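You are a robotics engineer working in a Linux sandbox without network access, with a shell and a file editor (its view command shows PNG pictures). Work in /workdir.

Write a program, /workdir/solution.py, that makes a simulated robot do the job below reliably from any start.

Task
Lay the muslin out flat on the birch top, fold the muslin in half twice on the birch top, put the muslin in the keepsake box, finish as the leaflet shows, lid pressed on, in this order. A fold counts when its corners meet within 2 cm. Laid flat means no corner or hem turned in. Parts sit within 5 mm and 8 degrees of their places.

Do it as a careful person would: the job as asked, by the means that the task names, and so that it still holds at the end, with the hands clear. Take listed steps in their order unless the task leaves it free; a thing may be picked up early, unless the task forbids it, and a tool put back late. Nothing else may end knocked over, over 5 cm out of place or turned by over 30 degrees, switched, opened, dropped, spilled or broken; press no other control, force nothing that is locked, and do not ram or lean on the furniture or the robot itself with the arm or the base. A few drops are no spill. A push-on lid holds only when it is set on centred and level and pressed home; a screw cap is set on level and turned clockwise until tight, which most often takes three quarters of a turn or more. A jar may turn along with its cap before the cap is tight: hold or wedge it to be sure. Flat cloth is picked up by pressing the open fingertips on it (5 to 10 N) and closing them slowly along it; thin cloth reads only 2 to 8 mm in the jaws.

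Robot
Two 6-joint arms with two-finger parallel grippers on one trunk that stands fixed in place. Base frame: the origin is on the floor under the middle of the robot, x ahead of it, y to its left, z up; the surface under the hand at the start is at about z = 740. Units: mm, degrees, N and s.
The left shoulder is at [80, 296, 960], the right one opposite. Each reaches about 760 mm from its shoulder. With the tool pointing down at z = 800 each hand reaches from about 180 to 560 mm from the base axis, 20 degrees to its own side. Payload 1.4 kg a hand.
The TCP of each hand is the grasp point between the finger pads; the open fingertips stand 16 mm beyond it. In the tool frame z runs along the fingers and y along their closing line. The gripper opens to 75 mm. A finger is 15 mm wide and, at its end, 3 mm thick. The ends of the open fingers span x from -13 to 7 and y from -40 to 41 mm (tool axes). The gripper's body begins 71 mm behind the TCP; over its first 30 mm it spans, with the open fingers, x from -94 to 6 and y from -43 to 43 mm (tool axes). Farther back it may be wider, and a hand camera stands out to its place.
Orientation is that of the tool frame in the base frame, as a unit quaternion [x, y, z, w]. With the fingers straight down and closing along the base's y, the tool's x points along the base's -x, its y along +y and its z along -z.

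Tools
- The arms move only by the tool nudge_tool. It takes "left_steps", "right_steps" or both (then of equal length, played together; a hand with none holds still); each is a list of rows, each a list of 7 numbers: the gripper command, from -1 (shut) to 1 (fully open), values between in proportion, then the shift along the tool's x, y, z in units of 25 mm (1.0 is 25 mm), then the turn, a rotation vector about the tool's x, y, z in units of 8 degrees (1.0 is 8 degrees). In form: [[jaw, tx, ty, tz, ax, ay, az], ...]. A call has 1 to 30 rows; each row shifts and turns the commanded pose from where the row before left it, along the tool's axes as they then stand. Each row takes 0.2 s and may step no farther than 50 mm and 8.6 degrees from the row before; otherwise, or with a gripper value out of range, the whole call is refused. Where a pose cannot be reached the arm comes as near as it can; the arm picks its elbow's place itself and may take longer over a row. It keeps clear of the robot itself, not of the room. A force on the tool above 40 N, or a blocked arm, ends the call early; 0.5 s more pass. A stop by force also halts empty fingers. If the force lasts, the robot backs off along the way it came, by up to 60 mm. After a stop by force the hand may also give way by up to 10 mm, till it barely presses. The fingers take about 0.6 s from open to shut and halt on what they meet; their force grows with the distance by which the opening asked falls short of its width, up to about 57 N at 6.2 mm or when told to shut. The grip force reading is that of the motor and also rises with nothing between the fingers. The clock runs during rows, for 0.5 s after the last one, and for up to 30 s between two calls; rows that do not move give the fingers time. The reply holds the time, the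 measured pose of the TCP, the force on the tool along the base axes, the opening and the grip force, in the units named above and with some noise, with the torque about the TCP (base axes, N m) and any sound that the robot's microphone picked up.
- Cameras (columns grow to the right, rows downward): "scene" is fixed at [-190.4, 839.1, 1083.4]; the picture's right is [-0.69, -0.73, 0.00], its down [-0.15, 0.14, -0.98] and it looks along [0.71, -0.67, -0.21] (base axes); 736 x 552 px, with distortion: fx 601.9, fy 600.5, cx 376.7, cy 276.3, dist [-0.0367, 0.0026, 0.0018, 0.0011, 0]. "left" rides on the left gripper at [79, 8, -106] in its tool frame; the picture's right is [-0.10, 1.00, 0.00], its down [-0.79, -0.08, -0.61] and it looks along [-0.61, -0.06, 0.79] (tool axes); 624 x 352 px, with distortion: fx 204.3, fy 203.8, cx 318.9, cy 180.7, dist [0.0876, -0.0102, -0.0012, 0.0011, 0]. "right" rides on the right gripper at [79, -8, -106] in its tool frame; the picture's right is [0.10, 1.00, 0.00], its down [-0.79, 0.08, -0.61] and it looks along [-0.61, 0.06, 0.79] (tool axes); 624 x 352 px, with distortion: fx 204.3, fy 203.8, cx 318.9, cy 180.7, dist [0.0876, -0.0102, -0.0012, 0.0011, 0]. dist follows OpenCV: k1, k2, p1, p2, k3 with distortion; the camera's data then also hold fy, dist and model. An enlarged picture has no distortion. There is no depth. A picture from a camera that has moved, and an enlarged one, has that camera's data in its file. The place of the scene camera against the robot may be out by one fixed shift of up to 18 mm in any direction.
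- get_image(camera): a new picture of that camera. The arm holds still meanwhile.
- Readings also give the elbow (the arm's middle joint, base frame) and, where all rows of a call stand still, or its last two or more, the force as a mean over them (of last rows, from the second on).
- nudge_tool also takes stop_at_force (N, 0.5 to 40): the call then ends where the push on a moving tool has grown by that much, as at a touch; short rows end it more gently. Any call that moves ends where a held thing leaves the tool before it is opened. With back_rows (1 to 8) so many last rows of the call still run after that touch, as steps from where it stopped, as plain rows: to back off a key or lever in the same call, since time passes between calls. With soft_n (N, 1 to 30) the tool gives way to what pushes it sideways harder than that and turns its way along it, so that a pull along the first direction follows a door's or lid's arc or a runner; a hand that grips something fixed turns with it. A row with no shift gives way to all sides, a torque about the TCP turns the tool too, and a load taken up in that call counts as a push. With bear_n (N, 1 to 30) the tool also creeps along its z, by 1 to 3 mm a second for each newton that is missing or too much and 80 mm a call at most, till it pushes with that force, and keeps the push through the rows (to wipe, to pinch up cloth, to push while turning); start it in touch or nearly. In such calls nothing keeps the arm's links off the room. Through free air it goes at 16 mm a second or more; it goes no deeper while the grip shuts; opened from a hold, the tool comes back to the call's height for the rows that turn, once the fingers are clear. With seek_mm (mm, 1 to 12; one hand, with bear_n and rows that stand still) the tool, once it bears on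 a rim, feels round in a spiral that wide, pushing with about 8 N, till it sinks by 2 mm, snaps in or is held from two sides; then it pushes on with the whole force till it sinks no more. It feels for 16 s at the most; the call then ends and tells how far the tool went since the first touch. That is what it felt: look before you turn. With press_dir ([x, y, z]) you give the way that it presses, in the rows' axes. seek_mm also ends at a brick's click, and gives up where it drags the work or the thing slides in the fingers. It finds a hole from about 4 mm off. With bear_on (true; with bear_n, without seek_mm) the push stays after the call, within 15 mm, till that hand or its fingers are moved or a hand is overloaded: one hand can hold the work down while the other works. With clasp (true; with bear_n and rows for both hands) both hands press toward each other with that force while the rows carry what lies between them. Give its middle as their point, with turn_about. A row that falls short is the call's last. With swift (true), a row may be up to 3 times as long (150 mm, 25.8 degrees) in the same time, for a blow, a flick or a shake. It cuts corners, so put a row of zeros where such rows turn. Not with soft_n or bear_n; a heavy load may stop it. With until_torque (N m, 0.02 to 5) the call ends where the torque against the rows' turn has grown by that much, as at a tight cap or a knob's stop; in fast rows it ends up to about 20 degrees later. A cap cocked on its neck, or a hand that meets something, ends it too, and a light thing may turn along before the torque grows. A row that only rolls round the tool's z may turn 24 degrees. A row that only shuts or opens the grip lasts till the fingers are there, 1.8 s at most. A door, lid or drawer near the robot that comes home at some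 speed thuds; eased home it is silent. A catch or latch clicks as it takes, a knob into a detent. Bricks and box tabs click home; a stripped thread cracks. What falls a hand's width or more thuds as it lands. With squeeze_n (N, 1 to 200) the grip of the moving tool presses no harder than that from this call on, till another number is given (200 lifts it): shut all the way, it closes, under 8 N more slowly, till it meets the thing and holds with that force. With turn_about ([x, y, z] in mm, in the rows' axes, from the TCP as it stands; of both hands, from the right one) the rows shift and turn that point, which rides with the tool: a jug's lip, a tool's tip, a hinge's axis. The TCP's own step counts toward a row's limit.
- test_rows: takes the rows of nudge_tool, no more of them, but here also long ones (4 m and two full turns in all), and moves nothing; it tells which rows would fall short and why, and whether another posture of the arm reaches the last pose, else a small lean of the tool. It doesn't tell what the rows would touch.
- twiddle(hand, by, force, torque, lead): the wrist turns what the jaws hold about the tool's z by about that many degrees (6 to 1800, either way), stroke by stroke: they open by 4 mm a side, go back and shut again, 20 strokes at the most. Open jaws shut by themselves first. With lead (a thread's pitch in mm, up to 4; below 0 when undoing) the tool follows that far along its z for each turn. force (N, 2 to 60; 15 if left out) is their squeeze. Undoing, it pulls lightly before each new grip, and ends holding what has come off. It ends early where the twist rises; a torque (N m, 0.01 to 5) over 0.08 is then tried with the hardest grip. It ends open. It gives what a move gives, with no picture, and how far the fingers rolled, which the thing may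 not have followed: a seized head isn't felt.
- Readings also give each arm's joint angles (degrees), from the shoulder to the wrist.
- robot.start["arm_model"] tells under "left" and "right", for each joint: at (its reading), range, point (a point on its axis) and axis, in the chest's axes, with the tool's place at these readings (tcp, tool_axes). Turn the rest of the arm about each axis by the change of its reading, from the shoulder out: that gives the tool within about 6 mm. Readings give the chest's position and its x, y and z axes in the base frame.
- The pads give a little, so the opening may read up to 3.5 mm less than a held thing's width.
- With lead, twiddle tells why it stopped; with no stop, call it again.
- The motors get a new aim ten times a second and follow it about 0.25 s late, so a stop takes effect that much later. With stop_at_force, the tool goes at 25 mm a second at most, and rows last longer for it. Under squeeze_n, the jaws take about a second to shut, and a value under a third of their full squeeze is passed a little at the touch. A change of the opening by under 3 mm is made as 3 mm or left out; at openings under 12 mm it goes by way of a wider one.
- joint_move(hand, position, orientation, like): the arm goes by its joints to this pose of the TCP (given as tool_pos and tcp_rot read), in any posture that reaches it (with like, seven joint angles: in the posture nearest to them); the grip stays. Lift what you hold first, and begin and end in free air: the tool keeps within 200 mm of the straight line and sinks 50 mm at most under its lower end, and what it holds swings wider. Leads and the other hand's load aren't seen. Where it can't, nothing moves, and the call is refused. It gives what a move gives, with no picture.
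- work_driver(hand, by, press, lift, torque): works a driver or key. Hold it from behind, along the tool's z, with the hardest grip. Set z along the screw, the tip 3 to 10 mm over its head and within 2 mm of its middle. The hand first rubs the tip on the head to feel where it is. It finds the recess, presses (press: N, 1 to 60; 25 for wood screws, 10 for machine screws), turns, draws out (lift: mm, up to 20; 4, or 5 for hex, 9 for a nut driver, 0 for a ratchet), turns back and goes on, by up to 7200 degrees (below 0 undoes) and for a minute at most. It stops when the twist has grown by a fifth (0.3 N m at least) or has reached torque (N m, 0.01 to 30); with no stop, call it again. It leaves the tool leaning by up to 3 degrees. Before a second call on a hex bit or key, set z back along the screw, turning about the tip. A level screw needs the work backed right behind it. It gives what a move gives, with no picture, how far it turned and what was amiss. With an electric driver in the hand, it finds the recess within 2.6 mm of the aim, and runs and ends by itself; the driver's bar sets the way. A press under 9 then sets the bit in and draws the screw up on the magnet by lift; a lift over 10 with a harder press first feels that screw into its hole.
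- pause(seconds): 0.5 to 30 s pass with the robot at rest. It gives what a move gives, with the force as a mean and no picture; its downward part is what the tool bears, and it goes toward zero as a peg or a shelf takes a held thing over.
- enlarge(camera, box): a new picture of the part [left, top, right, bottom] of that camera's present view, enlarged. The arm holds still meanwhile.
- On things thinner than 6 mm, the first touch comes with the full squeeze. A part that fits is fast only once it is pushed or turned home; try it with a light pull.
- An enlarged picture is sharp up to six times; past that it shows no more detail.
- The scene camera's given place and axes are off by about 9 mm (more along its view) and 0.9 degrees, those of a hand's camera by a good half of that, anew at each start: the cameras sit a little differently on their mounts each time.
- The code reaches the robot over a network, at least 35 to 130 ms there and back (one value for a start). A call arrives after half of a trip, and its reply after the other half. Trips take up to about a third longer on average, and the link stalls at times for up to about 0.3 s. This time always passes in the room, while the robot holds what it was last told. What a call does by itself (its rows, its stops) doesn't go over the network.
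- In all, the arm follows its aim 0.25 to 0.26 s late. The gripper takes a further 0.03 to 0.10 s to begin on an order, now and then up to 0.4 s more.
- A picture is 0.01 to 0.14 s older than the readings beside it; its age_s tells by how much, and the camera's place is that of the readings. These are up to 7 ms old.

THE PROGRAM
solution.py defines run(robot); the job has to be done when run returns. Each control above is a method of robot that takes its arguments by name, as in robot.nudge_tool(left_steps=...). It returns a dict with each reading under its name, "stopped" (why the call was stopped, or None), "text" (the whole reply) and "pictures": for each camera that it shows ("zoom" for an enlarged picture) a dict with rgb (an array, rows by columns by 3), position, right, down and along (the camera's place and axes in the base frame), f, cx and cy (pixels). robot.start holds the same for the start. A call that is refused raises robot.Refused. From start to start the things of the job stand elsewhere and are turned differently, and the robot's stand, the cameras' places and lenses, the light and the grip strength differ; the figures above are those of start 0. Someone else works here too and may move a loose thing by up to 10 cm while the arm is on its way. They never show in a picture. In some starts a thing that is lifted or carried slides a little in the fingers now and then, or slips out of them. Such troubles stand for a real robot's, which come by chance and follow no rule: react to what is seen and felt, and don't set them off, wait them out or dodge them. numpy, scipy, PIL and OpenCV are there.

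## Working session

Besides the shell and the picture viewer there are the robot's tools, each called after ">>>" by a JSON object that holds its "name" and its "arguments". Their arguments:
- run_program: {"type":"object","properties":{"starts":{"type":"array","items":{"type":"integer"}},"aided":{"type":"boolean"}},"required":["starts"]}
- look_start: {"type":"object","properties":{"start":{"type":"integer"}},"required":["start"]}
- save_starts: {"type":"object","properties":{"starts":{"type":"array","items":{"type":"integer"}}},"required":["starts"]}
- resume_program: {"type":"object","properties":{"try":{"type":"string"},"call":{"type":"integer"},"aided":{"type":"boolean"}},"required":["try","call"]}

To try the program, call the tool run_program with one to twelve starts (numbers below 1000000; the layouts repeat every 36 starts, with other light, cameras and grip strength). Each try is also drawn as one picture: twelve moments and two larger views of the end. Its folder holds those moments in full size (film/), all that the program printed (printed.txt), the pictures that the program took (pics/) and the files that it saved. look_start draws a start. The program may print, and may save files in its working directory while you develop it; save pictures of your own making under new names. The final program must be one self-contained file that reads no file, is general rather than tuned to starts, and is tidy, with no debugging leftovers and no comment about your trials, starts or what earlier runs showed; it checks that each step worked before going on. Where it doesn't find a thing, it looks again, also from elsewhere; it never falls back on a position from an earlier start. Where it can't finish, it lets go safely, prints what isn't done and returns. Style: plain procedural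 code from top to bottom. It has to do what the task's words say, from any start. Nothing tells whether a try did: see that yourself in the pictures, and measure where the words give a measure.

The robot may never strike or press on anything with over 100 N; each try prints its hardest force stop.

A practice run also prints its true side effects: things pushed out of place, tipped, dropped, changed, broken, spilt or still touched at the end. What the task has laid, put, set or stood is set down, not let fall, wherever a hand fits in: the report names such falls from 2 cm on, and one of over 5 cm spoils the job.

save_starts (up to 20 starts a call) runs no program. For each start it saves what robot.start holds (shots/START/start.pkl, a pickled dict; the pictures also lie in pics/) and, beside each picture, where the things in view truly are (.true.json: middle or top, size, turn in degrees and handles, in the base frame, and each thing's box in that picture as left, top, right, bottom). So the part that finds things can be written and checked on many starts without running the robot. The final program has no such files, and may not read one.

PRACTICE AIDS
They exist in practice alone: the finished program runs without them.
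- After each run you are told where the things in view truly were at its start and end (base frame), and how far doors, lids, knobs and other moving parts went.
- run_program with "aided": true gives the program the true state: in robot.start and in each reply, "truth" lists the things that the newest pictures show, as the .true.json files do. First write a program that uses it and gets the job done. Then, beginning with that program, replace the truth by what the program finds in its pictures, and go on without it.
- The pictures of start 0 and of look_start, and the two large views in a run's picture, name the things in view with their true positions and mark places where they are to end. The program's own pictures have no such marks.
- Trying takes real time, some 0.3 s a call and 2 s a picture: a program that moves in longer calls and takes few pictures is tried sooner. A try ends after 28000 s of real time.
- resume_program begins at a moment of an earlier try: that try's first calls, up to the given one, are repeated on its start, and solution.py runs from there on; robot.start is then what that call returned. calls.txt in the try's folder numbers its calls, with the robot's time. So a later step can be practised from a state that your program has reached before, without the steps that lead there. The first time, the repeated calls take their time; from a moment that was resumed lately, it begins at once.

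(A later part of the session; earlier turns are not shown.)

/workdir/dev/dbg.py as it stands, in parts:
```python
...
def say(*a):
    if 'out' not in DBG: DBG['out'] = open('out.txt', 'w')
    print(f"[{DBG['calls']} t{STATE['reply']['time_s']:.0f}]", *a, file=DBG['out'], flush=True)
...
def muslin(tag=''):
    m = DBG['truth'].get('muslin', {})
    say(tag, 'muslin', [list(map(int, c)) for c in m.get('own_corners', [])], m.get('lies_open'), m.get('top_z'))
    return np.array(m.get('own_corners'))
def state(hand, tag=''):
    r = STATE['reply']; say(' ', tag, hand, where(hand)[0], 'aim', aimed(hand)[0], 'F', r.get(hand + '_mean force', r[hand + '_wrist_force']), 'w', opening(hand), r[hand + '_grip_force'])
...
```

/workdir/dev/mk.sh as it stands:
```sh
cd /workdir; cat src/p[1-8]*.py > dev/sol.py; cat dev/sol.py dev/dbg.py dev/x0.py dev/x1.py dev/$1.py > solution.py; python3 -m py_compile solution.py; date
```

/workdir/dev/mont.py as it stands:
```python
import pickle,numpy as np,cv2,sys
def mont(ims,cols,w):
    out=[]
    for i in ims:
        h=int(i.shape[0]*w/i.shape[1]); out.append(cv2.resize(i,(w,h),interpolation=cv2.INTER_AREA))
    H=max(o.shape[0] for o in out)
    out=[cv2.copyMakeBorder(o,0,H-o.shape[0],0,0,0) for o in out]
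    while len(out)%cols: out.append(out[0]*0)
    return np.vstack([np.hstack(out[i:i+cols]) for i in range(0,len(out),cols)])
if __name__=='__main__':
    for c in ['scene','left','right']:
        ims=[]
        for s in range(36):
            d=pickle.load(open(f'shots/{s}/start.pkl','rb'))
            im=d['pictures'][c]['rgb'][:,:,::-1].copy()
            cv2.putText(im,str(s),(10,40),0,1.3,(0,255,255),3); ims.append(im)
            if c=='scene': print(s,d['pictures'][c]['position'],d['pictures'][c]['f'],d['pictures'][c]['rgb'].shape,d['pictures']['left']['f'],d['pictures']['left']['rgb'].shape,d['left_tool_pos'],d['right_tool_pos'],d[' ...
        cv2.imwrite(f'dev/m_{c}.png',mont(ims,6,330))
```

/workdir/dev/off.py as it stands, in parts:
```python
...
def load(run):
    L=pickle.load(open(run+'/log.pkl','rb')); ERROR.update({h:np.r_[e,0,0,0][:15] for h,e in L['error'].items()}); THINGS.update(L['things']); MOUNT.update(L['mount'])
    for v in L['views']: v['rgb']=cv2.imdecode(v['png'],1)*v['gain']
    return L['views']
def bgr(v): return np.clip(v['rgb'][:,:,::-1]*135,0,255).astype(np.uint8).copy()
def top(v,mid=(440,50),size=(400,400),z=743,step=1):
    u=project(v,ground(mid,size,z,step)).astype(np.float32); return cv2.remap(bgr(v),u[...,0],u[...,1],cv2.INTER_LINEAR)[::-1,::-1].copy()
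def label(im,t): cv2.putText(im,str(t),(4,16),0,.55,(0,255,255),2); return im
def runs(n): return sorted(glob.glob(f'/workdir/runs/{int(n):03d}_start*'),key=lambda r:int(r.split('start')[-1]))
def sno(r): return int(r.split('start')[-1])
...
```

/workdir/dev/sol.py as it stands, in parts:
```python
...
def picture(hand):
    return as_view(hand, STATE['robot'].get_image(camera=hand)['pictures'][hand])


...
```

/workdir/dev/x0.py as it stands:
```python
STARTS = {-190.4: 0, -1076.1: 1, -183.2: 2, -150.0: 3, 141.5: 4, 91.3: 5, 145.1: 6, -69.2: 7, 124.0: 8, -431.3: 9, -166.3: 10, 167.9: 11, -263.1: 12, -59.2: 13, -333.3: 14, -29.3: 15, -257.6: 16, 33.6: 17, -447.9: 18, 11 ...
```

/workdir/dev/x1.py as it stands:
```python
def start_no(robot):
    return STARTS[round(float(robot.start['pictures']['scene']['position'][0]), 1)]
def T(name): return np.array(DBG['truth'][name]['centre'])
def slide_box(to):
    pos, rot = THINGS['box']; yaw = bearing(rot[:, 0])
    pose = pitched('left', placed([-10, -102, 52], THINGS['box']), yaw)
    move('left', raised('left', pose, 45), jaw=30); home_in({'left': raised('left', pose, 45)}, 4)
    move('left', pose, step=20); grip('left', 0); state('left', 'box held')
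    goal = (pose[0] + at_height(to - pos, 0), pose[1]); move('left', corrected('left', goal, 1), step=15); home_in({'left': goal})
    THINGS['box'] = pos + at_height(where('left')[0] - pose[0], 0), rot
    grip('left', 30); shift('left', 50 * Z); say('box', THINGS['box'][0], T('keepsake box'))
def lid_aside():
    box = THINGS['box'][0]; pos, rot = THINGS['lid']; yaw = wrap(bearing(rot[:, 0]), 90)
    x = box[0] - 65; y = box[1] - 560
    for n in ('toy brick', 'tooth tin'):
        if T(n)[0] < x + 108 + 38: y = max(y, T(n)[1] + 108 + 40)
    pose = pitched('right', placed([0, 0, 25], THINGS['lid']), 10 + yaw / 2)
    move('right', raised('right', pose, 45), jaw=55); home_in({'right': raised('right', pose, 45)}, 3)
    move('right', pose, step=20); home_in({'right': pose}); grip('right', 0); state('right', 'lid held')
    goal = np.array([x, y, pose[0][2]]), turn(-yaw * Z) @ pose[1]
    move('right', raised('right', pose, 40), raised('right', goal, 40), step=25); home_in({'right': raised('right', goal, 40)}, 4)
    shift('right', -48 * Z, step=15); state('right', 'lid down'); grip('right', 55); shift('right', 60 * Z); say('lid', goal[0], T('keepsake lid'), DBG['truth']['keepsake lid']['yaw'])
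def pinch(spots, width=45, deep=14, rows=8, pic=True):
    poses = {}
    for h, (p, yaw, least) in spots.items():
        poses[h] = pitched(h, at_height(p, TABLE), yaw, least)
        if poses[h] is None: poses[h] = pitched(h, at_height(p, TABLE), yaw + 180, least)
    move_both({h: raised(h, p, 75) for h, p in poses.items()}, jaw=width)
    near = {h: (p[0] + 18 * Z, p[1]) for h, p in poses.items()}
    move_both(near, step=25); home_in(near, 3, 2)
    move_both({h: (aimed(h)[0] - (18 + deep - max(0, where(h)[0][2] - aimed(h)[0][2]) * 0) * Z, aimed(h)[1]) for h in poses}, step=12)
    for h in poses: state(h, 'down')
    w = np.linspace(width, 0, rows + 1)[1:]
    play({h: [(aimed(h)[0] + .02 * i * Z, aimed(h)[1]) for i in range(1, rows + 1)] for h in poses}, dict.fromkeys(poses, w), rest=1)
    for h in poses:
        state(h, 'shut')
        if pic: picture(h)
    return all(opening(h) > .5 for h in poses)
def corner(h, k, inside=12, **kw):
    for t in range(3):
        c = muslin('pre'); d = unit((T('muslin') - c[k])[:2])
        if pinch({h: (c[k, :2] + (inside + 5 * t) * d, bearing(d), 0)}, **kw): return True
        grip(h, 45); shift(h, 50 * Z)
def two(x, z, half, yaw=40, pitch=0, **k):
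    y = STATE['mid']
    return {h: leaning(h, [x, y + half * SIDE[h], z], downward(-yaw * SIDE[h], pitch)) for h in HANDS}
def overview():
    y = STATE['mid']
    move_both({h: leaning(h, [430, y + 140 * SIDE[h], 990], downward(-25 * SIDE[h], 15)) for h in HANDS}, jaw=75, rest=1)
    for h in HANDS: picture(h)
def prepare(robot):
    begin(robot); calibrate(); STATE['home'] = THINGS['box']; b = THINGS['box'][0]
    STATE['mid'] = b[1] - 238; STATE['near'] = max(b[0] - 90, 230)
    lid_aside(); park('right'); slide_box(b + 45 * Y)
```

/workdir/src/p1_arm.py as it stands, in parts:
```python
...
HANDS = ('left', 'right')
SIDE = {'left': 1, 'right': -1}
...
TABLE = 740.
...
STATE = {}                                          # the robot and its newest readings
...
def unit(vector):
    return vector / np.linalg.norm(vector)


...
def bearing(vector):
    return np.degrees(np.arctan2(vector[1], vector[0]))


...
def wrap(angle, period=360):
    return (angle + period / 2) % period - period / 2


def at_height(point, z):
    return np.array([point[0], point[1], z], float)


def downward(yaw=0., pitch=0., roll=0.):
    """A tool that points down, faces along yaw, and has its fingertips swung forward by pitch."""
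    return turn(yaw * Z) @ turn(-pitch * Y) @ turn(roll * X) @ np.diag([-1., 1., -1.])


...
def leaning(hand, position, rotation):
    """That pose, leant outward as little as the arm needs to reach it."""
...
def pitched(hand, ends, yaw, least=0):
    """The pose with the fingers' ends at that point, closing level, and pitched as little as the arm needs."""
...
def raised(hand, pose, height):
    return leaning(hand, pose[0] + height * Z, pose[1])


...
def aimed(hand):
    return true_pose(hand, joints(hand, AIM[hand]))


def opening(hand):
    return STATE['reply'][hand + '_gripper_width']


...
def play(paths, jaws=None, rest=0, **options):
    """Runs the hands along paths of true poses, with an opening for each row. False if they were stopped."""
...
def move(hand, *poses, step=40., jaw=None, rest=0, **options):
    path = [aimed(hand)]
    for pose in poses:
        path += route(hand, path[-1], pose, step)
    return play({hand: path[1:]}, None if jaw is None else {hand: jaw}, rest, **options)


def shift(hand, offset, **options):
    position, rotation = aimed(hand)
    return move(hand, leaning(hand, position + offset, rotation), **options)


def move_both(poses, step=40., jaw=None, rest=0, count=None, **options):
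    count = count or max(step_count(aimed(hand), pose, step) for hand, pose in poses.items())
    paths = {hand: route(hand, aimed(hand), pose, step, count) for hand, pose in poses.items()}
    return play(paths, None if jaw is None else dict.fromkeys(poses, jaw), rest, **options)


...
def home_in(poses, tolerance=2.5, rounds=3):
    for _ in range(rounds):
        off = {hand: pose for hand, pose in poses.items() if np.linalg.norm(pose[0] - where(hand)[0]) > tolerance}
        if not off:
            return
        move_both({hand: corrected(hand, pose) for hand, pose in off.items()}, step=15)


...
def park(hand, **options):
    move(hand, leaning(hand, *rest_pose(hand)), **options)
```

>>> {"name": "run_program", "arguments": {"starts": [0,8,12,22,26,31,29,1], "aided": true}}

```text
start 0: the program ran to its end; ended at 126 s after 95 calls; force stops 0; side effects: none; picture: runs/011_start0/film.png
truly, at the start (base frame, mm): muslin middle [444.0, 51.0, 758.0], its own corners [[354.0, 88.0, 747.0], [394.0, 5.0, 741.0], [508.0, -1.0, 742.0], [453.0, 124.0, 741.0]], 21% lying open; birch top top [536.0, -5.0, 740.0], turned -90.0 degrees; keepsake box inside top [375.0, 315.0, 744.0], turned -90.0 degrees; little tray middle [563.0, -230.0, 756.0], turned -98.0 degrees; tooth tin middle [582.0, -390.0, 757.0], turned 61.0 degrees; toy brick middle [463.0, -378.0, 758.0], turned -91.0 degrees; keepsake lid middle [376.0, -148.0, 769.0], turned -102.0 degrees; room light switch middle [300.0, -483.0, 1150.0], slid to -0.0 (shut 0.0, open 4.0); keepsake box middle [375.0, 315.0, 775.0], turned -90.0 degrees; lid board middle [434.0, -245.0, 743.0], turned -98.0 degrees
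truly, at the end (base frame, mm): muslin middle [516.0, 161.0, 746.0], its own corners [[419.0, 14.0, 741.0], [568.0, 83.0, 741.0], [567.0, 220.0, 742.0], [383.0, 245.0, 754.0]], 59% lying open; birch top top [536.0, -5.0, 740.0], turned -90.0 degrees; little tray middle [563.0, -230.0, 756.0], turned -98.0 degrees; tooth tin middle [582.0, -390.0, 757.0], turned 61.0 degrees; toy brick middle [463.0, -378.0, 758.0], turned -91.0 degrees; keepsake lid middle [315.0, -239.0, 769.0], turned -90.0 degrees; keepsake box middle [372.0, 358.0, 775.0], turned -91.0 degrees; room light switch middle [300.0, -483.0, 1150.0], slid to -0.0 (shut 0.0, open 4.0); lid board middle [434.0, -245.0, 743.0], turned -98.0 degrees
truly, parts that move: room light switch slides from 0 (shut) to 4 (open) mm: -0 at the start, -0 to -0 on the way, -0 at the end; pink kit box left front ear turns from 90 (shut) to 0 (open) degrees: -0 at the start, -0 to -0 on the way, -0 at the end; pink kit box left back ear turns from 90 (shut) to 0 (open) degrees: 0 at the start, 0 to 0 on the way, 0 at the end; pink kit box left lid wing turns from 90 (shut) to 0 (open) degrees: 0 at the start, 0 to 0 on the way, 0 at the end; pink kit box left side turns from 90 (shut) to 0 (open) degrees: -0 at the start, -0 to -0 on the way, -0 at the end; pink kit box back wall turns from 90 (shut) to 0 (open) degrees: -0 at the start, -0 to -0 on the way, -0 at the end; pink kit box lid turns from 90 (shut) to 0 (open) degrees: -0 at the start, -0 to -0 on the way, -0 at the end; pink kit box lid flap turns from 90 (shut) to 0 (open) degrees: 0 at the start, 0 to 0 on the way, 0 at the end
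EXC TypeError: 'NoneType' object is not subscriptable

start 8: the program ran to its end; ended at 149 s after 97 calls; force stops 0; side effects: none; picture: runs/011_start8/film.png
truly, at the start (base frame, mm): muslin middle [442.0, 42.0, 759.0], its own corners [[354.0, 62.0, 745.0], [389.0, 0.0, 741.0], [499.0, -11.0, 741.0], [450.0, 140.0, 741.0]], 22% lying open; birch top top [536.0, -5.0, 740.0], turned -90.0 degrees; keepsake box inside top [375.0, 315.0, 744.0], turned -90.0 degrees; little tray middle [590.0, -187.0, 756.0], turned 88.0 degrees; tooth tin middle [554.0, -401.0, 758.0], turned -119.0 degrees; toy brick middle [599.0, -337.0, 758.0], turned -117.0 degrees; keepsake lid middle [413.0, -205.0, 769.0], turned 0.0 degrees; keepsake box middle [375.0, 315.0, 775.0], turned -90.0 degrees; lid board middle [461.0, -268.0, 743.0], turned -91.0 degrees
truly, at the end (base frame, mm): muslin middle [451.0, 120.0, 745.0], its own corners [[306.0, 6.0, 744.0], [482.0, 31.0, 741.0], [514.0, 205.0, 741.0], [352.0, 242.0, 747.0]], 76% lying open; birch top top [536.0, -5.0, 740.0], turned -90.0 degrees; little tray middle [590.0, -187.0, 756.0], turned 88.0 degrees; tooth tin middle [554.0, -401.0, 758.0], turned -119.0 degrees; toy brick middle [599.0, -337.0, 758.0], turned -117.0 degrees; keepsake lid middle [401.0, -207.0, 769.0], turned 1.0 degrees; keepsake box middle [376.0, 358.0, 775.0], turned -89.0 degrees; room light switch middle [300.0, -483.0, 1150.0], slid to -0.0 (shut 0.0, open 4.0); lid board middle [461.0, -268.0, 743.0], turned -91.0 degrees
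truly, parts that move: room light switch slides from 0 (shut) to 4 (open) mm: -0 at the start, -0 to -0 on the way, -0 at the end
EXC TypeError: 'NoneType' object is not subscriptable

start 12: the program ran to its end; ended at 152 s after 106 calls; force stops 0; side effects: none; picture: runs/011_start12/film.png
truly, at the start (base frame, mm): muslin middle [470.0, 42.0, 763.0], its own corners [[390.0, 89.0, 741.0], [411.0, -9.0, 740.0], [523.0, 19.0, 741.0], [496.0, 148.0, 741.0]], 23% lying open; birch top top [536.0, -5.0, 740.0], turned -90.0 degrees; keepsake box inside top [375.0, 315.0, 744.0], turned -90.0 degrees; little tray middle [580.0, -253.0, 756.0], turned -91.0 degrees; tooth tin middle [574.0, -395.0, 758.0], turned -91.0 degrees; toy brick middle [472.0, -402.0, 758.0], turned -91.0 degrees; keepsake lid middle [403.0, -177.0, 769.0], turned -72.0 degrees; room light switch middle [300.0, -483.0, 1150.0], slid to -0.0 (shut 0.0, open 4.0); keepsake box middle [375.0, 315.0, 775.0], turned -90.0 degrees; lid board middle [454.0, -283.0, 743.0], turned -91.0 degrees
truly, at the end (base frame, mm): muslin middle [496.0, 154.0, 747.0], its own corners [[363.0, 42.0, 746.0], [544.0, 71.0, 745.0], [561.0, 217.0, 743.0], [381.0, 249.0, 753.0]], 61% lying open; birch top top [536.0, -5.0, 740.0], turned -90.0 degrees; keepsake box inside top [373.0, 358.0, 744.0], turned -91.0 degrees; little tray middle [580.0, -253.0, 756.0], turned -91.0 degrees; tooth tin middle [574.0, -395.0, 758.0], turned -91.0 degrees; toy brick middle [472.0, -402.0, 758.0], turned -91.0 degrees; keepsake lid middle [312.0, -241.0, 768.0], turned -89.0 degrees; keepsake box middle [373.0, 358.0, 775.0], turned -91.0 degrees; room light switch middle [300.0, -483.0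, 1150.0], slid to -0.0 (shut 0.0, open 4.0); lid board middle [454.0, -283.0, 743.0], turned -91.0 degrees
truly, parts that move: room light switch slides from 0 (shut) to 4 (open) mm: -0 at the start, -0 to -0 on the way, -0 at the end
EXC TypeError: 'NoneType' object is not subscriptable

start 22: the program ran to its end; ended at 137 s after 99 calls; force stops 0; side effects: none; picture: runs/011_start22/film.png
truly, at the start (base frame, mm): muslin middle [480.0, 44.0, 760.0], its own corners [[392.0, 55.0, 746.0], [423.0, 11.0, 741.0], [543.0, -6.0, 742.0], [512.0, 146.0, 741.0]], 23% lying open; birch top top [536.0, -5.0, 740.0], turned -90.0 degrees; keepsake box inside top [375.0, 315.0, 744.0], turned -90.0 degrees; little tray middle [582.0, -243.0, 756.0], turned -89.0 degrees; tooth tin middle [545.0, -422.0, 756.0], turned -76.0 degrees; toy brick middle [389.0, -373.0, 758.0], turned -166.0 degrees; keepsake lid middle [369.0, -190.0, 768.0], turned -80.0 degrees; lid board middle [456.0, -277.0, 743.0], turned -89.0 degrees; keepsake box middle [375.0, 315.0, 775.0], turned -90.0 degrees
truly, at the end (base frame, mm): muslin middle [480.0, 142.0, 744.0], its own corners [[361.0, -3.0, 742.0], [530.0, 81.0, 741.0], [563.0, 222.0, 741.0], [351.0, 249.0, 752.0]], 80% lying open; keepsake box inside top [375.0, 358.0, 744.0], turned -90.0 degrees; little tray middle [582.0, -243.0, 756.0], turned -89.0 degrees; tooth tin middle [545.0, -422.0, 756.0], turned -76.0 degrees; toy brick middle [389.0, -373.0, 758.0], turned -166.0 degrees; keepsake lid middle [312.0, -224.0, 768.0], turned -89.0 degrees; keepsake box middle [375.0, 358.0, 775.0], turned -90.0 degrees; room light switch middle [300.0, -483.0, 1150.0], slid to -0.0 (shut 0.0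, open 4.0); lid board middle [456.0, -277.0, 743.0], turned -89.0 degrees
truly, parts that move: room light switch slides from 0 (shut) to 4 (open) mm: -0 at the start, -0 to -0 on the way, -0 at the end
EXC TypeError: 'NoneType' object is not subscriptable

start 26: the program ran to its end; ended at 164 s after 110 calls; force stops 0; side effects: none; picture: runs/011_start26/film.png
truly, at the start (base frame, mm): muslin middle [486.0, 31.0, 763.0], its own corners [[399.0, 41.0, 744.0], [445.0, -4.0, 741.0], [539.0, -44.0, 748.0], [494.0, 129.0, 743.0]], 21% lying open; birch top top [536.0, -5.0, 740.0], turned -90.0 degrees; keepsake box inside top [375.0, 315.0, 744.0], turned -90.0 degrees; little tray middle [599.0, -212.0, 755.0], turned 87.0 degrees; tooth tin middle [599.0, -374.0, 757.0], turned -76.0 degrees; toy brick middle [502.0, -390.0, 758.0], turned -15.0 degrees; keepsake lid middle [388.0, -153.0, 769.0], turned 66.0 degrees; keepsake box middle [375.0, 315.0, 775.0], turned -90.0 degrees; lid board middle [433.0, -262.0, 743.0], turned -90.0 degrees; pink baby t-shirt middle [741.0, 88.0, 770.0], its own corners (two of the hem, then the upper outer ends) [[681.0, 52.0, 742.0], [722.0, 73.0, 741.0], [817.0, 38.0, 744.0], [698.0, 179.0, 741.0]], the middle of its top edge [816.0, 132.0, 749.0], 24% lying open
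truly, at the end (base frame, mm): muslin middle [489.0, 144.0, 746.0], its own corners [[323.0, 88.0, 741.0], [485.0, 46.0, 741.0], [540.0, 224.0, 741.0], [428.0, 271.0, 749.0]], 70% lying open; birch top top [536.0, -5.0, 740.0], turned -90.0 degrees; keepsake box inside top [416.0, 377.0, 744.0], turned -73.0 degrees; little tray middle [599.0, -212.0, 755.0], turned 87.0 degrees; tooth tin middle [599.0, -374.0, 757.0], turned -76.0 degrees; toy brick middle [502.0, -390.0, 758.0], turned -15.0 degrees; keepsake lid middle [313.0, -242.0, 769.0], turned 90.0 degrees; keepsake box middle [416.0, 377.0, 775.0], turned -73.0 degrees; lid board middle [433.0, -262.0, 743.0], turned -90.0 degrees; pink baby t-shirt middle [741.0, 88.0, 770.0], its own corners (two of the hem, then the upper outer ends) [[681.0, 52.0, 742.0], [722.0, 73.0, 741.0], [817.0, 38.0, 744.0], [698.0, 179.0, 741.0]], the middle of its top edge [816.0, 132.0, 749.0], 24% lying open; leaflet middle [749.0, -275.0, 873.0], turned -90.0 degrees; leaflet middle [749.0, 470.0, 873.0], turned -90.0 degrees
truly, parts that move: room light switch slides from 0 (shut) to 4 (open) mm: -0 at the start, -0 to -0 on the way, -0 at the end

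start 31: the program ran to its end; ended at 142 s after 100 calls; force stops 0; side effects: none; picture: runs/011_start31/film.png
truly, at the start (base frame, mm): muslin middle [441.0, 32.0, 762.0], its own corners [[361.0, 60.0, 741.0], [390.0, -15.0, 741.0], [501.0, -31.0, 741.0], [474.0, 121.0, 741.0]], 23% lying open; birch top top [536.0, -5.0, 740.0], turned -90.0 degrees; keepsake box inside top [375.0, 315.0, 744.0], turned -90.0 degrees; little tray middle [562.0, -208.0, 756.0], turned -82.0 degrees; tooth tin middle [590.0, -371.0, 758.0], turned -149.0 degrees; toy brick middle [471.0, -403.0, 752.0], turned 97.0 degrees; keepsake lid middle [390.0, -238.0, 769.0], turned -82.0 degrees; keepsake box middle [375.0, 315.0, 775.0], turned -90.0 degrees; lid board middle [441.0, -256.0, 743.0], turned -82.0 degrees
truly, at the end (base frame, mm): muslin middle [513.0, 190.0, 747.0], its own corners [[400.0, 61.0, 749.0], [605.0, 127.0, 744.0], [547.0, 241.0, 741.0], [386.0, 255.0, 754.0]], 58% lying open; birch top top [536.0, -5.0, 740.0], turned -90.0 degrees; little tray middle [562.0, -208.0, 756.0], turned -82.0 degrees; tooth tin middle [590.0, -371.0, 758.0], turned -149.0 degrees; toy brick middle [471.0, -403.0, 752.0], turned 97.0 degrees; keepsake lid middle [310.0, -242.0, 769.0], turned -90.0 degrees; keepsake box middle [381.0, 363.0, 775.0], turned -90.0 degrees; room light switch middle [300.0, -483.0, 1150.0], slid to -0.0 (shut 0.0, open 4.0); lid board middle [441.0, -256.0, 743.0], turned -82.0 degrees
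truly, parts that move: room light switch slides from 0 (shut) to 4 (open) mm: -0 at the start, -0 to -0 on the way, -0 at the end
EXC TypeError: 'NoneType' object is not subscriptable

start 29: the program ran to its end; ended at 140 s after 97 calls; force stops 0; side effects: none; picture: runs/011_start29/film.png
truly, at the start (base frame, mm): muslin middle [473.0, 27.0, 759.0], its own corners [[389.0, 49.0, 745.0], [432.0, -26.0, 741.0], [535.0, 10.0, 741.0], [506.0, 140.0, 741.0]], 24% lying open; birch top top [536.0, -5.0, 740.0], turned -90.0 degrees; keepsake box inside top [375.0, 315.0, 744.0], turned -90.0 degrees; little tray middle [608.0, -179.0, 755.0], turned -89.0 degrees; tooth tin middle [568.0, -394.0, 758.0], turned -88.0 degrees; toy brick middle [510.0, -414.0, 758.0], turned 73.0 degrees; keepsake lid middle [430.0, -158.0, 769.0], turned 174.0 degrees; keepsake box middle [375.0, 315.0, 775.0], turned -90.0 degrees; lid board middle [443.0, -288.0, 743.0], turned -88.0 degrees
truly, at the end (base frame, mm): muslin middle [496.0, 139.0, 745.0], its own corners [[330.0, 68.0, 742.0], [499.0, 14.0, 741.0], [553.0, 233.0, 744.0], [411.0, 253.0, 753.0]], 62% lying open; birch top top [536.0, -5.0, 740.0], turned -90.0 degrees; little tray middle [608.0, -179.0, 755.0], turned -89.0 degrees; tooth tin middle [568.0, -394.0, 758.0], turned -88.0 degrees; toy brick middle [510.0, -414.0, 758.0], turned 73.0 degrees; keepsake lid middle [310.0, -241.0, 768.0], turned -180.0 degrees; keepsake box middle [376.0, 357.0, 775.0], turned -89.0 degrees; room light switch middle [300.0, -483.0, 1150.0], slid to -0.0 (shut 0.0, open 4.0); lid board middle [443.0, -288.0, 743.0], turned -88.0 degrees
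truly, parts that move: room light switch slides from 0 (shut) to 4 (open) mm: -0 at the start, -0 to -0 on the way, -0 at the end
EXC TypeError: 'NoneType' object is not subscriptable

start 1: the program ran to its end; ended at 133 s after 97 calls; force stops 0; side effects: none; picture: runs/011_start1/film.png
truly, at the start (base frame, mm): muslin middle [498.0, 35.0, 757.0], its own corners [[409.0, 68.0, 747.0], [444.0, -17.0, 741.0], [557.0, -56.0, 743.0], [523.0, 100.0, 742.0]], 26% lying open; birch top top [536.0, -5.0, 740.0], turned -90.0 degrees; keepsake box inside top [375.0, 315.0, 744.0], turned -90.0 degrees; little tray middle [573.0, -213.0, 756.0], turned -110.0 degrees; tooth tin middle [591.0, -372.0, 758.0], turned -119.0 degrees; toy brick middle [407.0, -381.0, 758.0], turned 104.0 degrees; keepsake lid middle [345.0, -224.0, 769.0], turned -7.0 degrees; keepsake box middle [375.0, 315.0, 775.0], turned -90.0 degrees; lid board middle [435.0, -260.0, 743.0], turned -91.0 degrees
truly, at the end (base frame, mm): muslin middle [488.0, 175.0, 746.0], its own corners [[378.0, 39.0, 741.0], [641.0, 92.0, 746.0], [566.0, 201.0, 741.0], [373.0, 223.0, 767.0]], 71% lying open; birch top top [536.0, -5.0, 740.0], turned -90.0 degrees; little tray middle [573.0, -213.0, 756.0], turned -110.0 degrees; tooth tin middle [591.0, -372.0, 758.0], turned -119.0 degrees; toy brick middle [407.0, -381.0, 758.0], turned 104.0 degrees; keepsake lid middle [315.0, -232.0, 769.0], turned -1.0 degrees; keepsake box middle [372.0, 361.0, 775.0], turned -91.0 degrees; lid board middle [435.0, -260.0, 743.0], turned -91.0 degrees
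truly, parts that move: pink kit box left back ear turns from 90 (shut) to 0 (open) degrees: 0 at the start, 0 to 0 on the way, 0 at the end; pink kit box left lid wing turns from 90 (shut) to 0 (open) degrees: 0 at the start, 0 to 0 on the way, 0 at the end; pink kit box left side turns from 90 (shut) to 0 (open) degrees: -0 at the start, -0 to -0 on the way, -0 at the end; pink kit box left front ear turns from 90 (shut) to 0 (open) degrees: -0 at the start, -0 to -0 on the way, -0 at the end; pink kit box back wall turns from 90 (shut) to 0 (open) degrees: -0 at the start, -0 to -0 on the way, -0 at the end; pink kit box front wall turns from 90 (shut) to 0 (open) degrees: -0 at the start, -0 to -0 on the way, -0 at the end; pink kit box lid turns from 90 (shut) to 0 (open) degrees: -0 at the start, -0 to -0 on the way, -0 at the end; pink kit box lid flap turns from 90 (shut) to 0 (open) degrees: 0 at the start, 0 to 0 on the way, 0 at the end
EXC TypeError: 'NoneType' object is not subscriptable
```

```bash
cd /workdir; grep -v 'File\|Trace\|\^\^\|~~' runs/011_start8/out.txt | cut -c1-170 | head -48; for s in 0 12 22 26 31 29 1; do echo == $s; grep 'variant\|half 120\|shaken\|laid\|released\|!!\|real' runs/011_start$s/out.txt | cut -c1-200; done; cd dev; cat > t8.py <<'E'
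from off import *
o=[]
for r in runs(11):
    V=load(r);W=[v for v in V if 'overview' in v['tag']]; o.append(label(top(W[0],(450,100),(420,420),743,1.2),sno(r)))
cv2.imwrite('a.png',mont(o,4,350))
E
python3 t8.py
```

```text
[37 t50]   lid held right [ 411.7 -205.2  785.4] aim [ 408.4 -204.   780.6] F [-0.12, -0.45, 1.52] w 26.5 54.0
[38 t50]   !! ['stopped in row 5 (right hand): the held thing left the tool; the commanded pose is now the measured one']
[41 t56]   lid down right [ 313.9 -242.4  782.2] aim [ 310.4 -244.8  779. ] F [-0.1, 1.2, 2.8] w 0.0 37.5
[43 t58] lid [ 309.3 -243.4  785.6] [ 401. -207.  769.] 1.0
[48 t64]   box held left [364.8 213.1 808. ] aim [363.8 214.7 807.8] F [-0.36, -0.1, 1.64] w 2.7 54.4
[52 t68] box [374.5 360.4 739.9] [374. 358. 775.]
[52 t68] variant 1
[52 t68] pre muslin [[354, 62, 745], [389, 0, 741], [499, -11, 741], [450, 140, 741]] 0.22 794.0
[56 t74]   down left [451.7 124.  755.3] aim [447.4 128.6 738.6] F [-3.5, 2.9, 8.7] w 44.6 0.0
[57 t83]   shut left [459.8 124.2 755.8] aim [447.4 128.7 738.7] F [-1.08, 0.61, 7.17] w 4.9 5.2
[60 t86] left up muslin [[352, 84, 741], [422, 2, 747], [547, 153, 741], [435, 231, 819]] 0.33 859.0
[60 t86] pre muslin [[352, 84, 741], [422, 2, 747], [547, 153, 741], [435, 231, 819]] 0.33 859.0
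[64 t92]   down right [365.9  91.2 755.1] aim [361.   88.6 737.5] F [-2.0, -4.0, 4.1] w 45.4 0.4
[65 t100]   shut right [366.9  90.5 754.9] aim [361.   88.6 737.6] F [-0.03, -1.11, 5.08] w 2.1 54.3
[69 t104] hang muslin [[406, -30, 1048], [415, 17, 851], [413, 203, 916], [410, 185, 1039]] 0.2 1081.0
[70 t105] half 112 muslin [[403, -40, 1063], [422, -5, 863], [419, 222, 921], [412, 190, 1041]] 0.19 1094.0
[70 t105]    left [ 421.3  186.7 1059.7] aim [ 420.   190.6 1070. ] F [4.3, -1.6, 0.9] w 1.7 53.9
[70 t105]    right [ 417.5  -31.9 1075.4] aim [ 420.   -33.4 1070. ] F [-4.4, -2.2, -3.4] w 2.1 54.0
[71 t106] half 120 muslin [[405, -42, 1050], [434, 11, 850], [415, 214, 923], [414, 197, 1045]] 0.19 1088.0
[71 t106]    left [ 422.5  193.4 1063.8] aim [ 420.   198.6 1070. ] F [5.3, -3.0, 4.3] w 1.7 53.7
[71 t106]    right [ 419.1  -34.8 1063.8] aim [ 420.   -41.4 1070. ] F [4.4, 5.1, 3.1] w 2.1 54.2
[72 t107] half 128 muslin [[404, -43, 1052], [428, 10, 852], [411, 216, 923], [414, 198, 1044]] 0.18 1087.0
[72 t107]    left [ 423.1  194.9 1062.8] aim [ 420.   206.6 1070. ] F [5.1, -3.9, 3.6] w 1.7 54.2
[72 t107]    right [ 418.3  -36.2 1065.5] aim [ 420.   -49.4 1070. ] F [5.0, 6.5, 4.4] w 2.1 54.1
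[77 t111] shaken muslin [[402, -41, 1062], [419, -1, 862], [389, 203, 933], [410, 196, 1050]] 0.17 1093.0
[77 t111]    left [ 419.3  192.9 1068.4] aim [ 420.   196.6 1070. ] F [-7.35, 1.07, -6.27] w 1.8 53.5
[77 t111]    right [ 416.5  -33.8 1074.9] aim [ 420.   -39.4 1070. ] F [-6.68, -2.91, -6.05] w 2.1 54.0
[79 t113] far muslin [[590, -39, 1034], [601, 9, 854], [596, 219, 918], [598, 192, 1027]] 0.19 1079.0
[80 t116] laid muslin [[284, -46, 752], [468, 6, 741], [400, 178, 741], [289, 197, 741]] 0.57 773.0
[80 t116]    left [298.9 188.7 758.8] aim [294.2 196.6 762. ] F [5.2, -1.8, 0.7] w 1.8 54.3
[80 t116]    right [297.3 -33.1 759.1] aim [294.3 -39.4 762. ] F [3.0, 2.2, -0.8] w 2.1 54.2
[82 t118] released muslin [[296, -56, 747], [468, 6, 741], [399, 180, 741], [269, 188, 747]] 0.65 771.0
[85 t120] seen muslin [[296, -56, 747], [468, 6, 741], [399, 180, 741], [269, 188, 747]] 0.65 771.0
[86 t123]  muslin [[296, -56, 747], [468, 6, 741], [399, 180, 741], [269, 188, 747]] 0.65 771.0
[90 t129]   down left [396.7 166.4 758.3] aim [393.9 166.2 740. ] F [-2.2, 1.1, 13.7] w 35.8 0.0
[91 t141]   shut left [397.1 163.9 755.9] aim [393.9 166.2 740.1] F [-3.05, 0.64, 12.02] w 1.6 1.8
[93 t142] held muslin [[297, -56, 746], [467, 7, 741], [403, 179, 740], [270, 188, 747]] 0.64 771.0
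[94 t145] pulled muslin [[306, 6, 744], [482, 31, 741], [515, 204, 741], [352, 242, 748]] 0.76 768.0
[96 t147] let go muslin [[306, 6, 744], [482, 31, 741], [514, 205, 741], [352, 242, 747]] 0.76 769.0
[97 t149]  muslin [[306, 6, 744], [482, 31, 741], [514, 205, 741], [352, 242, 747]] 0.76 769.0
    try: main(Proxy(robot))
    if pinch({h: (c[k, :2] + 14 * d, bearing(-d) + 20 * -SIDE[h], 0)}, width=36):
    move_both({h: raised(h, p, 75) for h, p in poses.items()}, jaw=width)
    return leaning(hand, pose[0] + height * Z, pose[1])
TypeError: 'NoneType' object is not subscriptable

[97 t149] end; real 271
== 0
[51 t67] variant 0
[70 t94] half 120 muslin [[405, -44, 1066], [424, 29, 860], [422, 172, 938], [397, 191, 1043]] 0.18 1088.0
[78 t102] laid muslin [[284, -46, 758], [482, 20, 740], [409, 147, 743], [276, 186, 754]] 0.57 775.0
[80 t104] released muslin [[279, -45, 757], [482, 20, 740], [409, 147, 743], [280, 203, 760]] 0.62 775.0
[95 t126] end; real 241
== 12
[52 t67] variant 2
[80 t117] half 120 muslin [[412, -39, 1076], [477, 78, 888], [448, 173, 1044], [418, 196, 1051]] 0.23 1142.0
[86 t123] shaken muslin [[412, -40, 1067], [471, 80, 880], [438, 175, 1042], [415, 195, 1049]] 0.21 1138.0
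[89 t128] laid muslin [[296, -36, 763], [482, 15, 746], [400, 147, 741], [294, 197, 745]] 0.56 818.0
[91 t130] released muslin [[275, -47, 751], [482, 15, 746], [431, 156, 741], [285, 182, 752]] 0.65 778.0
[106 t152] end; real 293
== 22
[52 t69] variant 3
[73 t101] half 120 muslin [[413, -41, 1047], [445, 68, 842], [410, 168, 946], [410, 205, 1029]] 0.19 1096.0
[79 t107] shaken muslin [[416, -37, 1059], [368, 52, 857], [381, 193, 955], [405, 203, 1039]] 0.24 1098.0
[82 t112] laid muslin [[288, -48, 749], [456, 46, 741], [439, 188, 741], [283, 212, 753]] 0.69 774.0
[84 t114] released muslin [[284, -53, 743], [456, 46, 742], [439, 188, 741], [266, 206, 751]] 0.75 771.0
[99 t137] end; real 251
== 26
[51 t67]   !! ["left hand out of reach, approached as far as the arm can: row 1 (row 1: the arm can't take that pose from this posture; short by 0.0 mm and 3.0 degrees)"]
[52 t69] variant 0
[72 t107] half 120 muslin [[406, -42, 1063], [461, 77, 878], [441, 195, 1080], [378, 201, 1020]] 0.2 1141.0
[80 t114] laid muslin [[289, -46, 763], [446, 28, 741], [374, 162, 748], [276, 191, 741]] 0.49 832.0
[82 t117] released muslin [[271, -55, 746], [446, 27, 741], [384, 176, 741], [250, 198, 741]] 0.7 783.0
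[110 t163] end; real 305
== 31
[51 t66]   !! ["left hand out of reach, approached as far as the arm can: row 1 (row 1: the arm can't take that pose from this posture; short by 0.0 mm and 3.0 degrees)"]
[52 t68] variant 1
[73 t104] half 120 muslin [[407, -34, 1056], [439, 70, 830], [403, 160, 924], [391, 203, 1042]] 0.16 1086.0
[79 t109] shaken muslin [[404, -33, 1066], [420, 49, 833], [387, 183, 923], [393, 202, 1041]] 0.17 1082.0
[82 t114] laid muslin [[288, -34, 754], [502, 29, 747], [426, 140, 743], [302, 202, 749]] 0.55 779.0
[84 t116] released muslin [[289, -37, 753], [502, 29, 747], [426, 140, 744], [277, 212, 760]] 0.65 772.0
[100 t142] end; real 296
== 29
[52 t70] variant 2
[71 t99] half 120 muslin [[410, -43, 1055], [419, -24, 842], [408, 215, 868], [413, 200, 1051]] 0.17 1079.0
[77 t105] shaken muslin [[416, -40, 1051], [424, -26, 837], [416, 219, 860], [415, 201, 1045]] 0.17 1075.0
[80 t110] laid muslin [[285, -46, 751], [470, -30, 741], [420, 183, 748], [287, 205, 744]] 0.62 774.0
[82 t113] released muslin [[284, -47, 746], [470, -30, 741], [421, 184, 746], [280, 204, 752]] 0.69 769.0
[97 t140] end; real 251
== 1
[52 t69] variant 3
[68 t94]   !! ['the right forearm leant on something, up to 15 N']
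[69 t96]   !! ['the right forearm leant on something, up to 10 N']
[71 t100] half 120 muslin [[405, 1, 1071], [461, 22, 847], [452, 163, 902], [422, 148, 1048]] 0.14 1092.0
[77 t106] shaken muslin [[403, -2, 1071], [390, 25, 843], [398, 143, 903], [412, 145, 1054]] 0.13 1093.0
[80 t111] laid muslin [[297, 3, 762], [535, 14, 746], [458, 150, 741], [310, 155, 740]] 0.56 780.0
[82 t113] released muslin [[250, 35, 741], [516, 19, 746], [454, 158, 741], [284, 188, 741]] 0.68 779.0
[97 t133] end; real 260
```

View /workdir/dev/a.png

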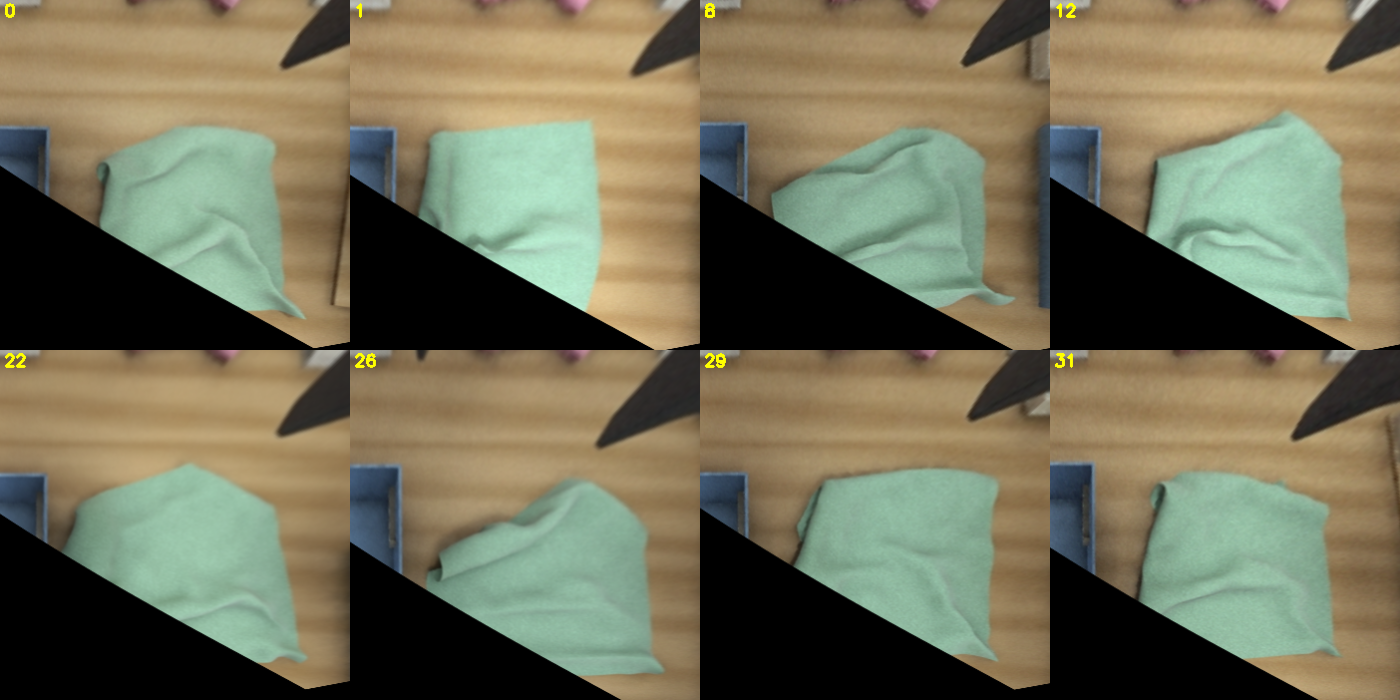

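```bash
cd /workdir/dev; cat > t8.py <<'E'
from off import *
o=[]
for r in runs(11):
    f=sorted(glob.glob(r+'/pics/*scene.png'))[1]; im=cv2.imread(f); j=json.load(open(f[:-3]+'json'))
    L=(np.array([420,80,950])-j['position'])@np.array([j['right'],j['down'],j['along']]).T; u=L[:2]/L[2]*j['f']+[j['cx'],j['cy']]; w=230*j['f']/L[2]
    o.append(label(cv2.warpAffine(im,np.array([[1,0,w-u[0]],[0,1,w-u[1]]])*175/w,(350,350),flags=cv2.INTER_CUBIC),sno(r)))
p=[]
for r in [runs(11)[i] for i in (0,2)]:
    V=load(r); p+=[bgr(v)[20:300,100:520] for v in V if v['tag'][-2]=='main' or v['tag'][-3]=='main' and v['tag'][-2]=='picture'][:2]
cv2.imwrite('a.png',np.vstack([mont(o,4,350),mont(p,4,350)]))
E
python3 t8.py
```

```text
(no output)
```

View /workdir/dev/a.png

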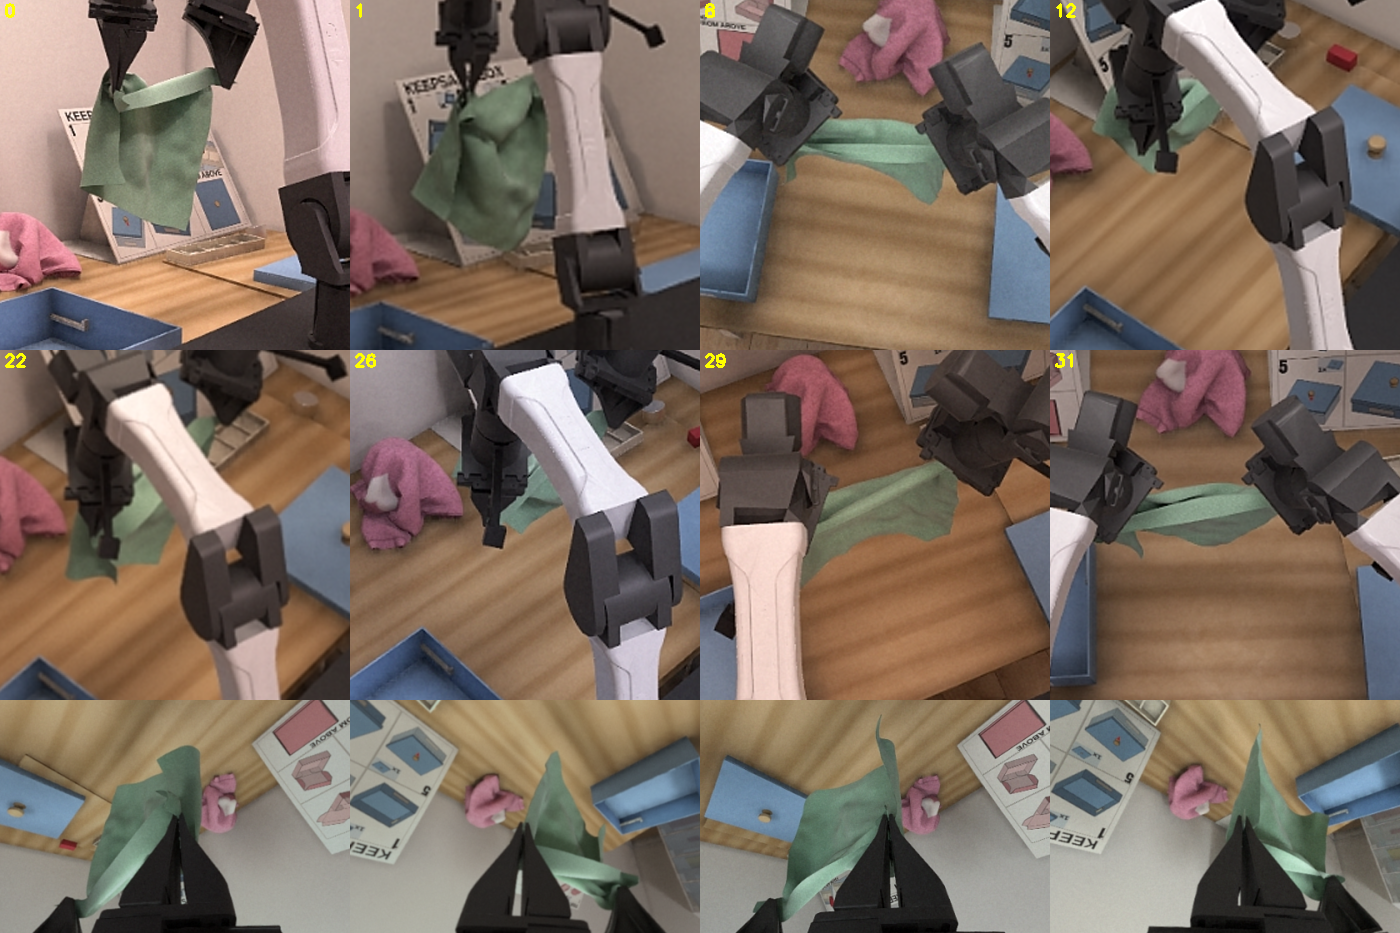

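```bash
cd /workdir
python3 - <<'E'
s=open('dev/x1.py').read()
a=s.index("def pinch");b=s.index("def corner")
s=s[:a]+'''def pinch(spots, width=45, deep=13, rows=8, pic=True):
    poses = {}
    for h, (p, yaw, least) in spots.items():
        poses[h] = pitched(h, at_height(p, TABLE), yaw, least) or pitched(h, at_height(p, TABLE), yaw + 180, least)
        if poses[h] is None: say('no pose', h, p, yaw); return False
    move_both({h: raised(h, p, 75) for h, p in poses.items()}, jaw=width)
    near = {h: (p[0] + 18 * Z, p[1]) for h, p in poses.items()}
    move_both(near, step=25); home_in(near, 3, 2)
    move_both({h: (aimed(h)[0] - (18 + deep) * Z, aimed(h)[1]) for h in poses}, step=12)
    for h in poses:
        state(h, 'down')
        if pic: picture(h)
    w = np.linspace(width, 0, rows + 1)[1:]
    play({h: [(aimed(h)[0] + .6 * (i % 2) * Z, aimed(h)[1]) for i in range(1, rows + 3)] for h in poses}, dict.fromkeys(poses, w))
    for h in poses: state(h, 'shut')
    move_both({h: (aimed(h)[0] + (deep + 12) * Z, aimed(h)[1]) for h in poses}, step=12)
    for h in poses:
        state(h, 'up')
        if pic: picture(h)
    return all(opening(h) > .5 for h in poses)
'''+s[b:]
a=s.index("def overview");b=s.index("def prepare")
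s=s[:a]+'''def overview():
    y = STATE['mid']
    move_both({h: leaning(h, [STATE['near'] + 130, y + 150 * SIDE[h], 1020], downward(-80 * SIDE[h], 12)) for h in HANDS}, jaw=75, rest=1)
    for h in HANDS: picture(h)
'''+s[b:]
s=s.replace("    lid_aside(); park('right'); slide_box(b + 45 * Y)","    lid_aside(); park('right'); slide_box(b + 45 * Y); park('left')")
s=s.replace("yaw = bearing(rot[:, 0])\n","yaw = wrap(bearing(rot[:, 0]), 90)\n")
open('dev/x1.py','w').write(s)
E
cat > dev/e7.py <<'E'
def lay(yaw, forward, H=112, pitch=0):
    x0 = STATE['near']; robot = STATE['robot']
    move_both(two(400, 880, 105, yaw, pitch)); move_both(two(400, 1030, H, yaw, pitch), rest=1); muslin('hang'); robot.get_image(camera='scene')
    prof = [(0, 990), (25, 965), (55, 950), (90, 940), (125, 927), (160, 910), (195, 888), (225, 862), (255, 832), (280, 802), (300, 778), (318, 764)]
    a, sg = (x0 - 62, 1) if forward else (x0 + 325, -1)
    move_both(two(a, 1010, H, yaw, pitch)); muslin('begin')
    P = [two(a + sg * d, z, H, yaw, pitch) for d, z in prof]
    play({h: [p[h] for p in P[:7]] for h in HANDS}); muslin('half'); robot.get_image(camera='scene')
    play({h: [p[h] for p in P[7:]] for h in HANDS}); muslin('laid')
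    move_both(two(a + sg * 322, 762, H + 4, yaw, pitch), jaw=40, rest=1); move_both(two(a + sg * 325, 830, H + 10, yaw, pitch)); muslin('released'); overview()
def main(robot):
    s = start_no(robot); prepare(robot); v = [0, 8, 12, 22, 26, 31, 29, 1].index(s) % 4; y = STATE['mid']; x0 = STATE['near']; say('variant', v)
    corner('left', 3)
    shift('left', 40 * Z); move('left', leaning('left', [450, y + 160, 850], downward(-60, 15, -20))); muslin('left up')
    corner('right', 0); shift('right', 40 * Z)
    yaw, forward = [(80, 0), (45, 0), (80, 1), (45, 1)][v]
    lay(yaw, forward, pitch=8 if yaw > 60 else 0)
    # second round, pleats along the edge
    c = muslin('again'); e = unit((c[3] - c[0])[:2]); n = np.array([e[1], -e[0]]); n *= np.sign(n @ (T('muslin') - c[0])[:2])
    if forward: yl, yr = -65, 65
    else: yl, yr = bearing(-e) + 10, bearing(e) - 10
    ok = pinch({'left': (c[3, :2] - 18 * e + 14 * n, yl, 8), 'right': (c[0, :2] + 18 * e + 14 * n, yr, 8)}, width=42); muslin('pinched')
    if ok: lay(80, 0, pitch=8)
E
bash dev/mk.sh e7
```

```text
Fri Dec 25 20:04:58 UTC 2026
```

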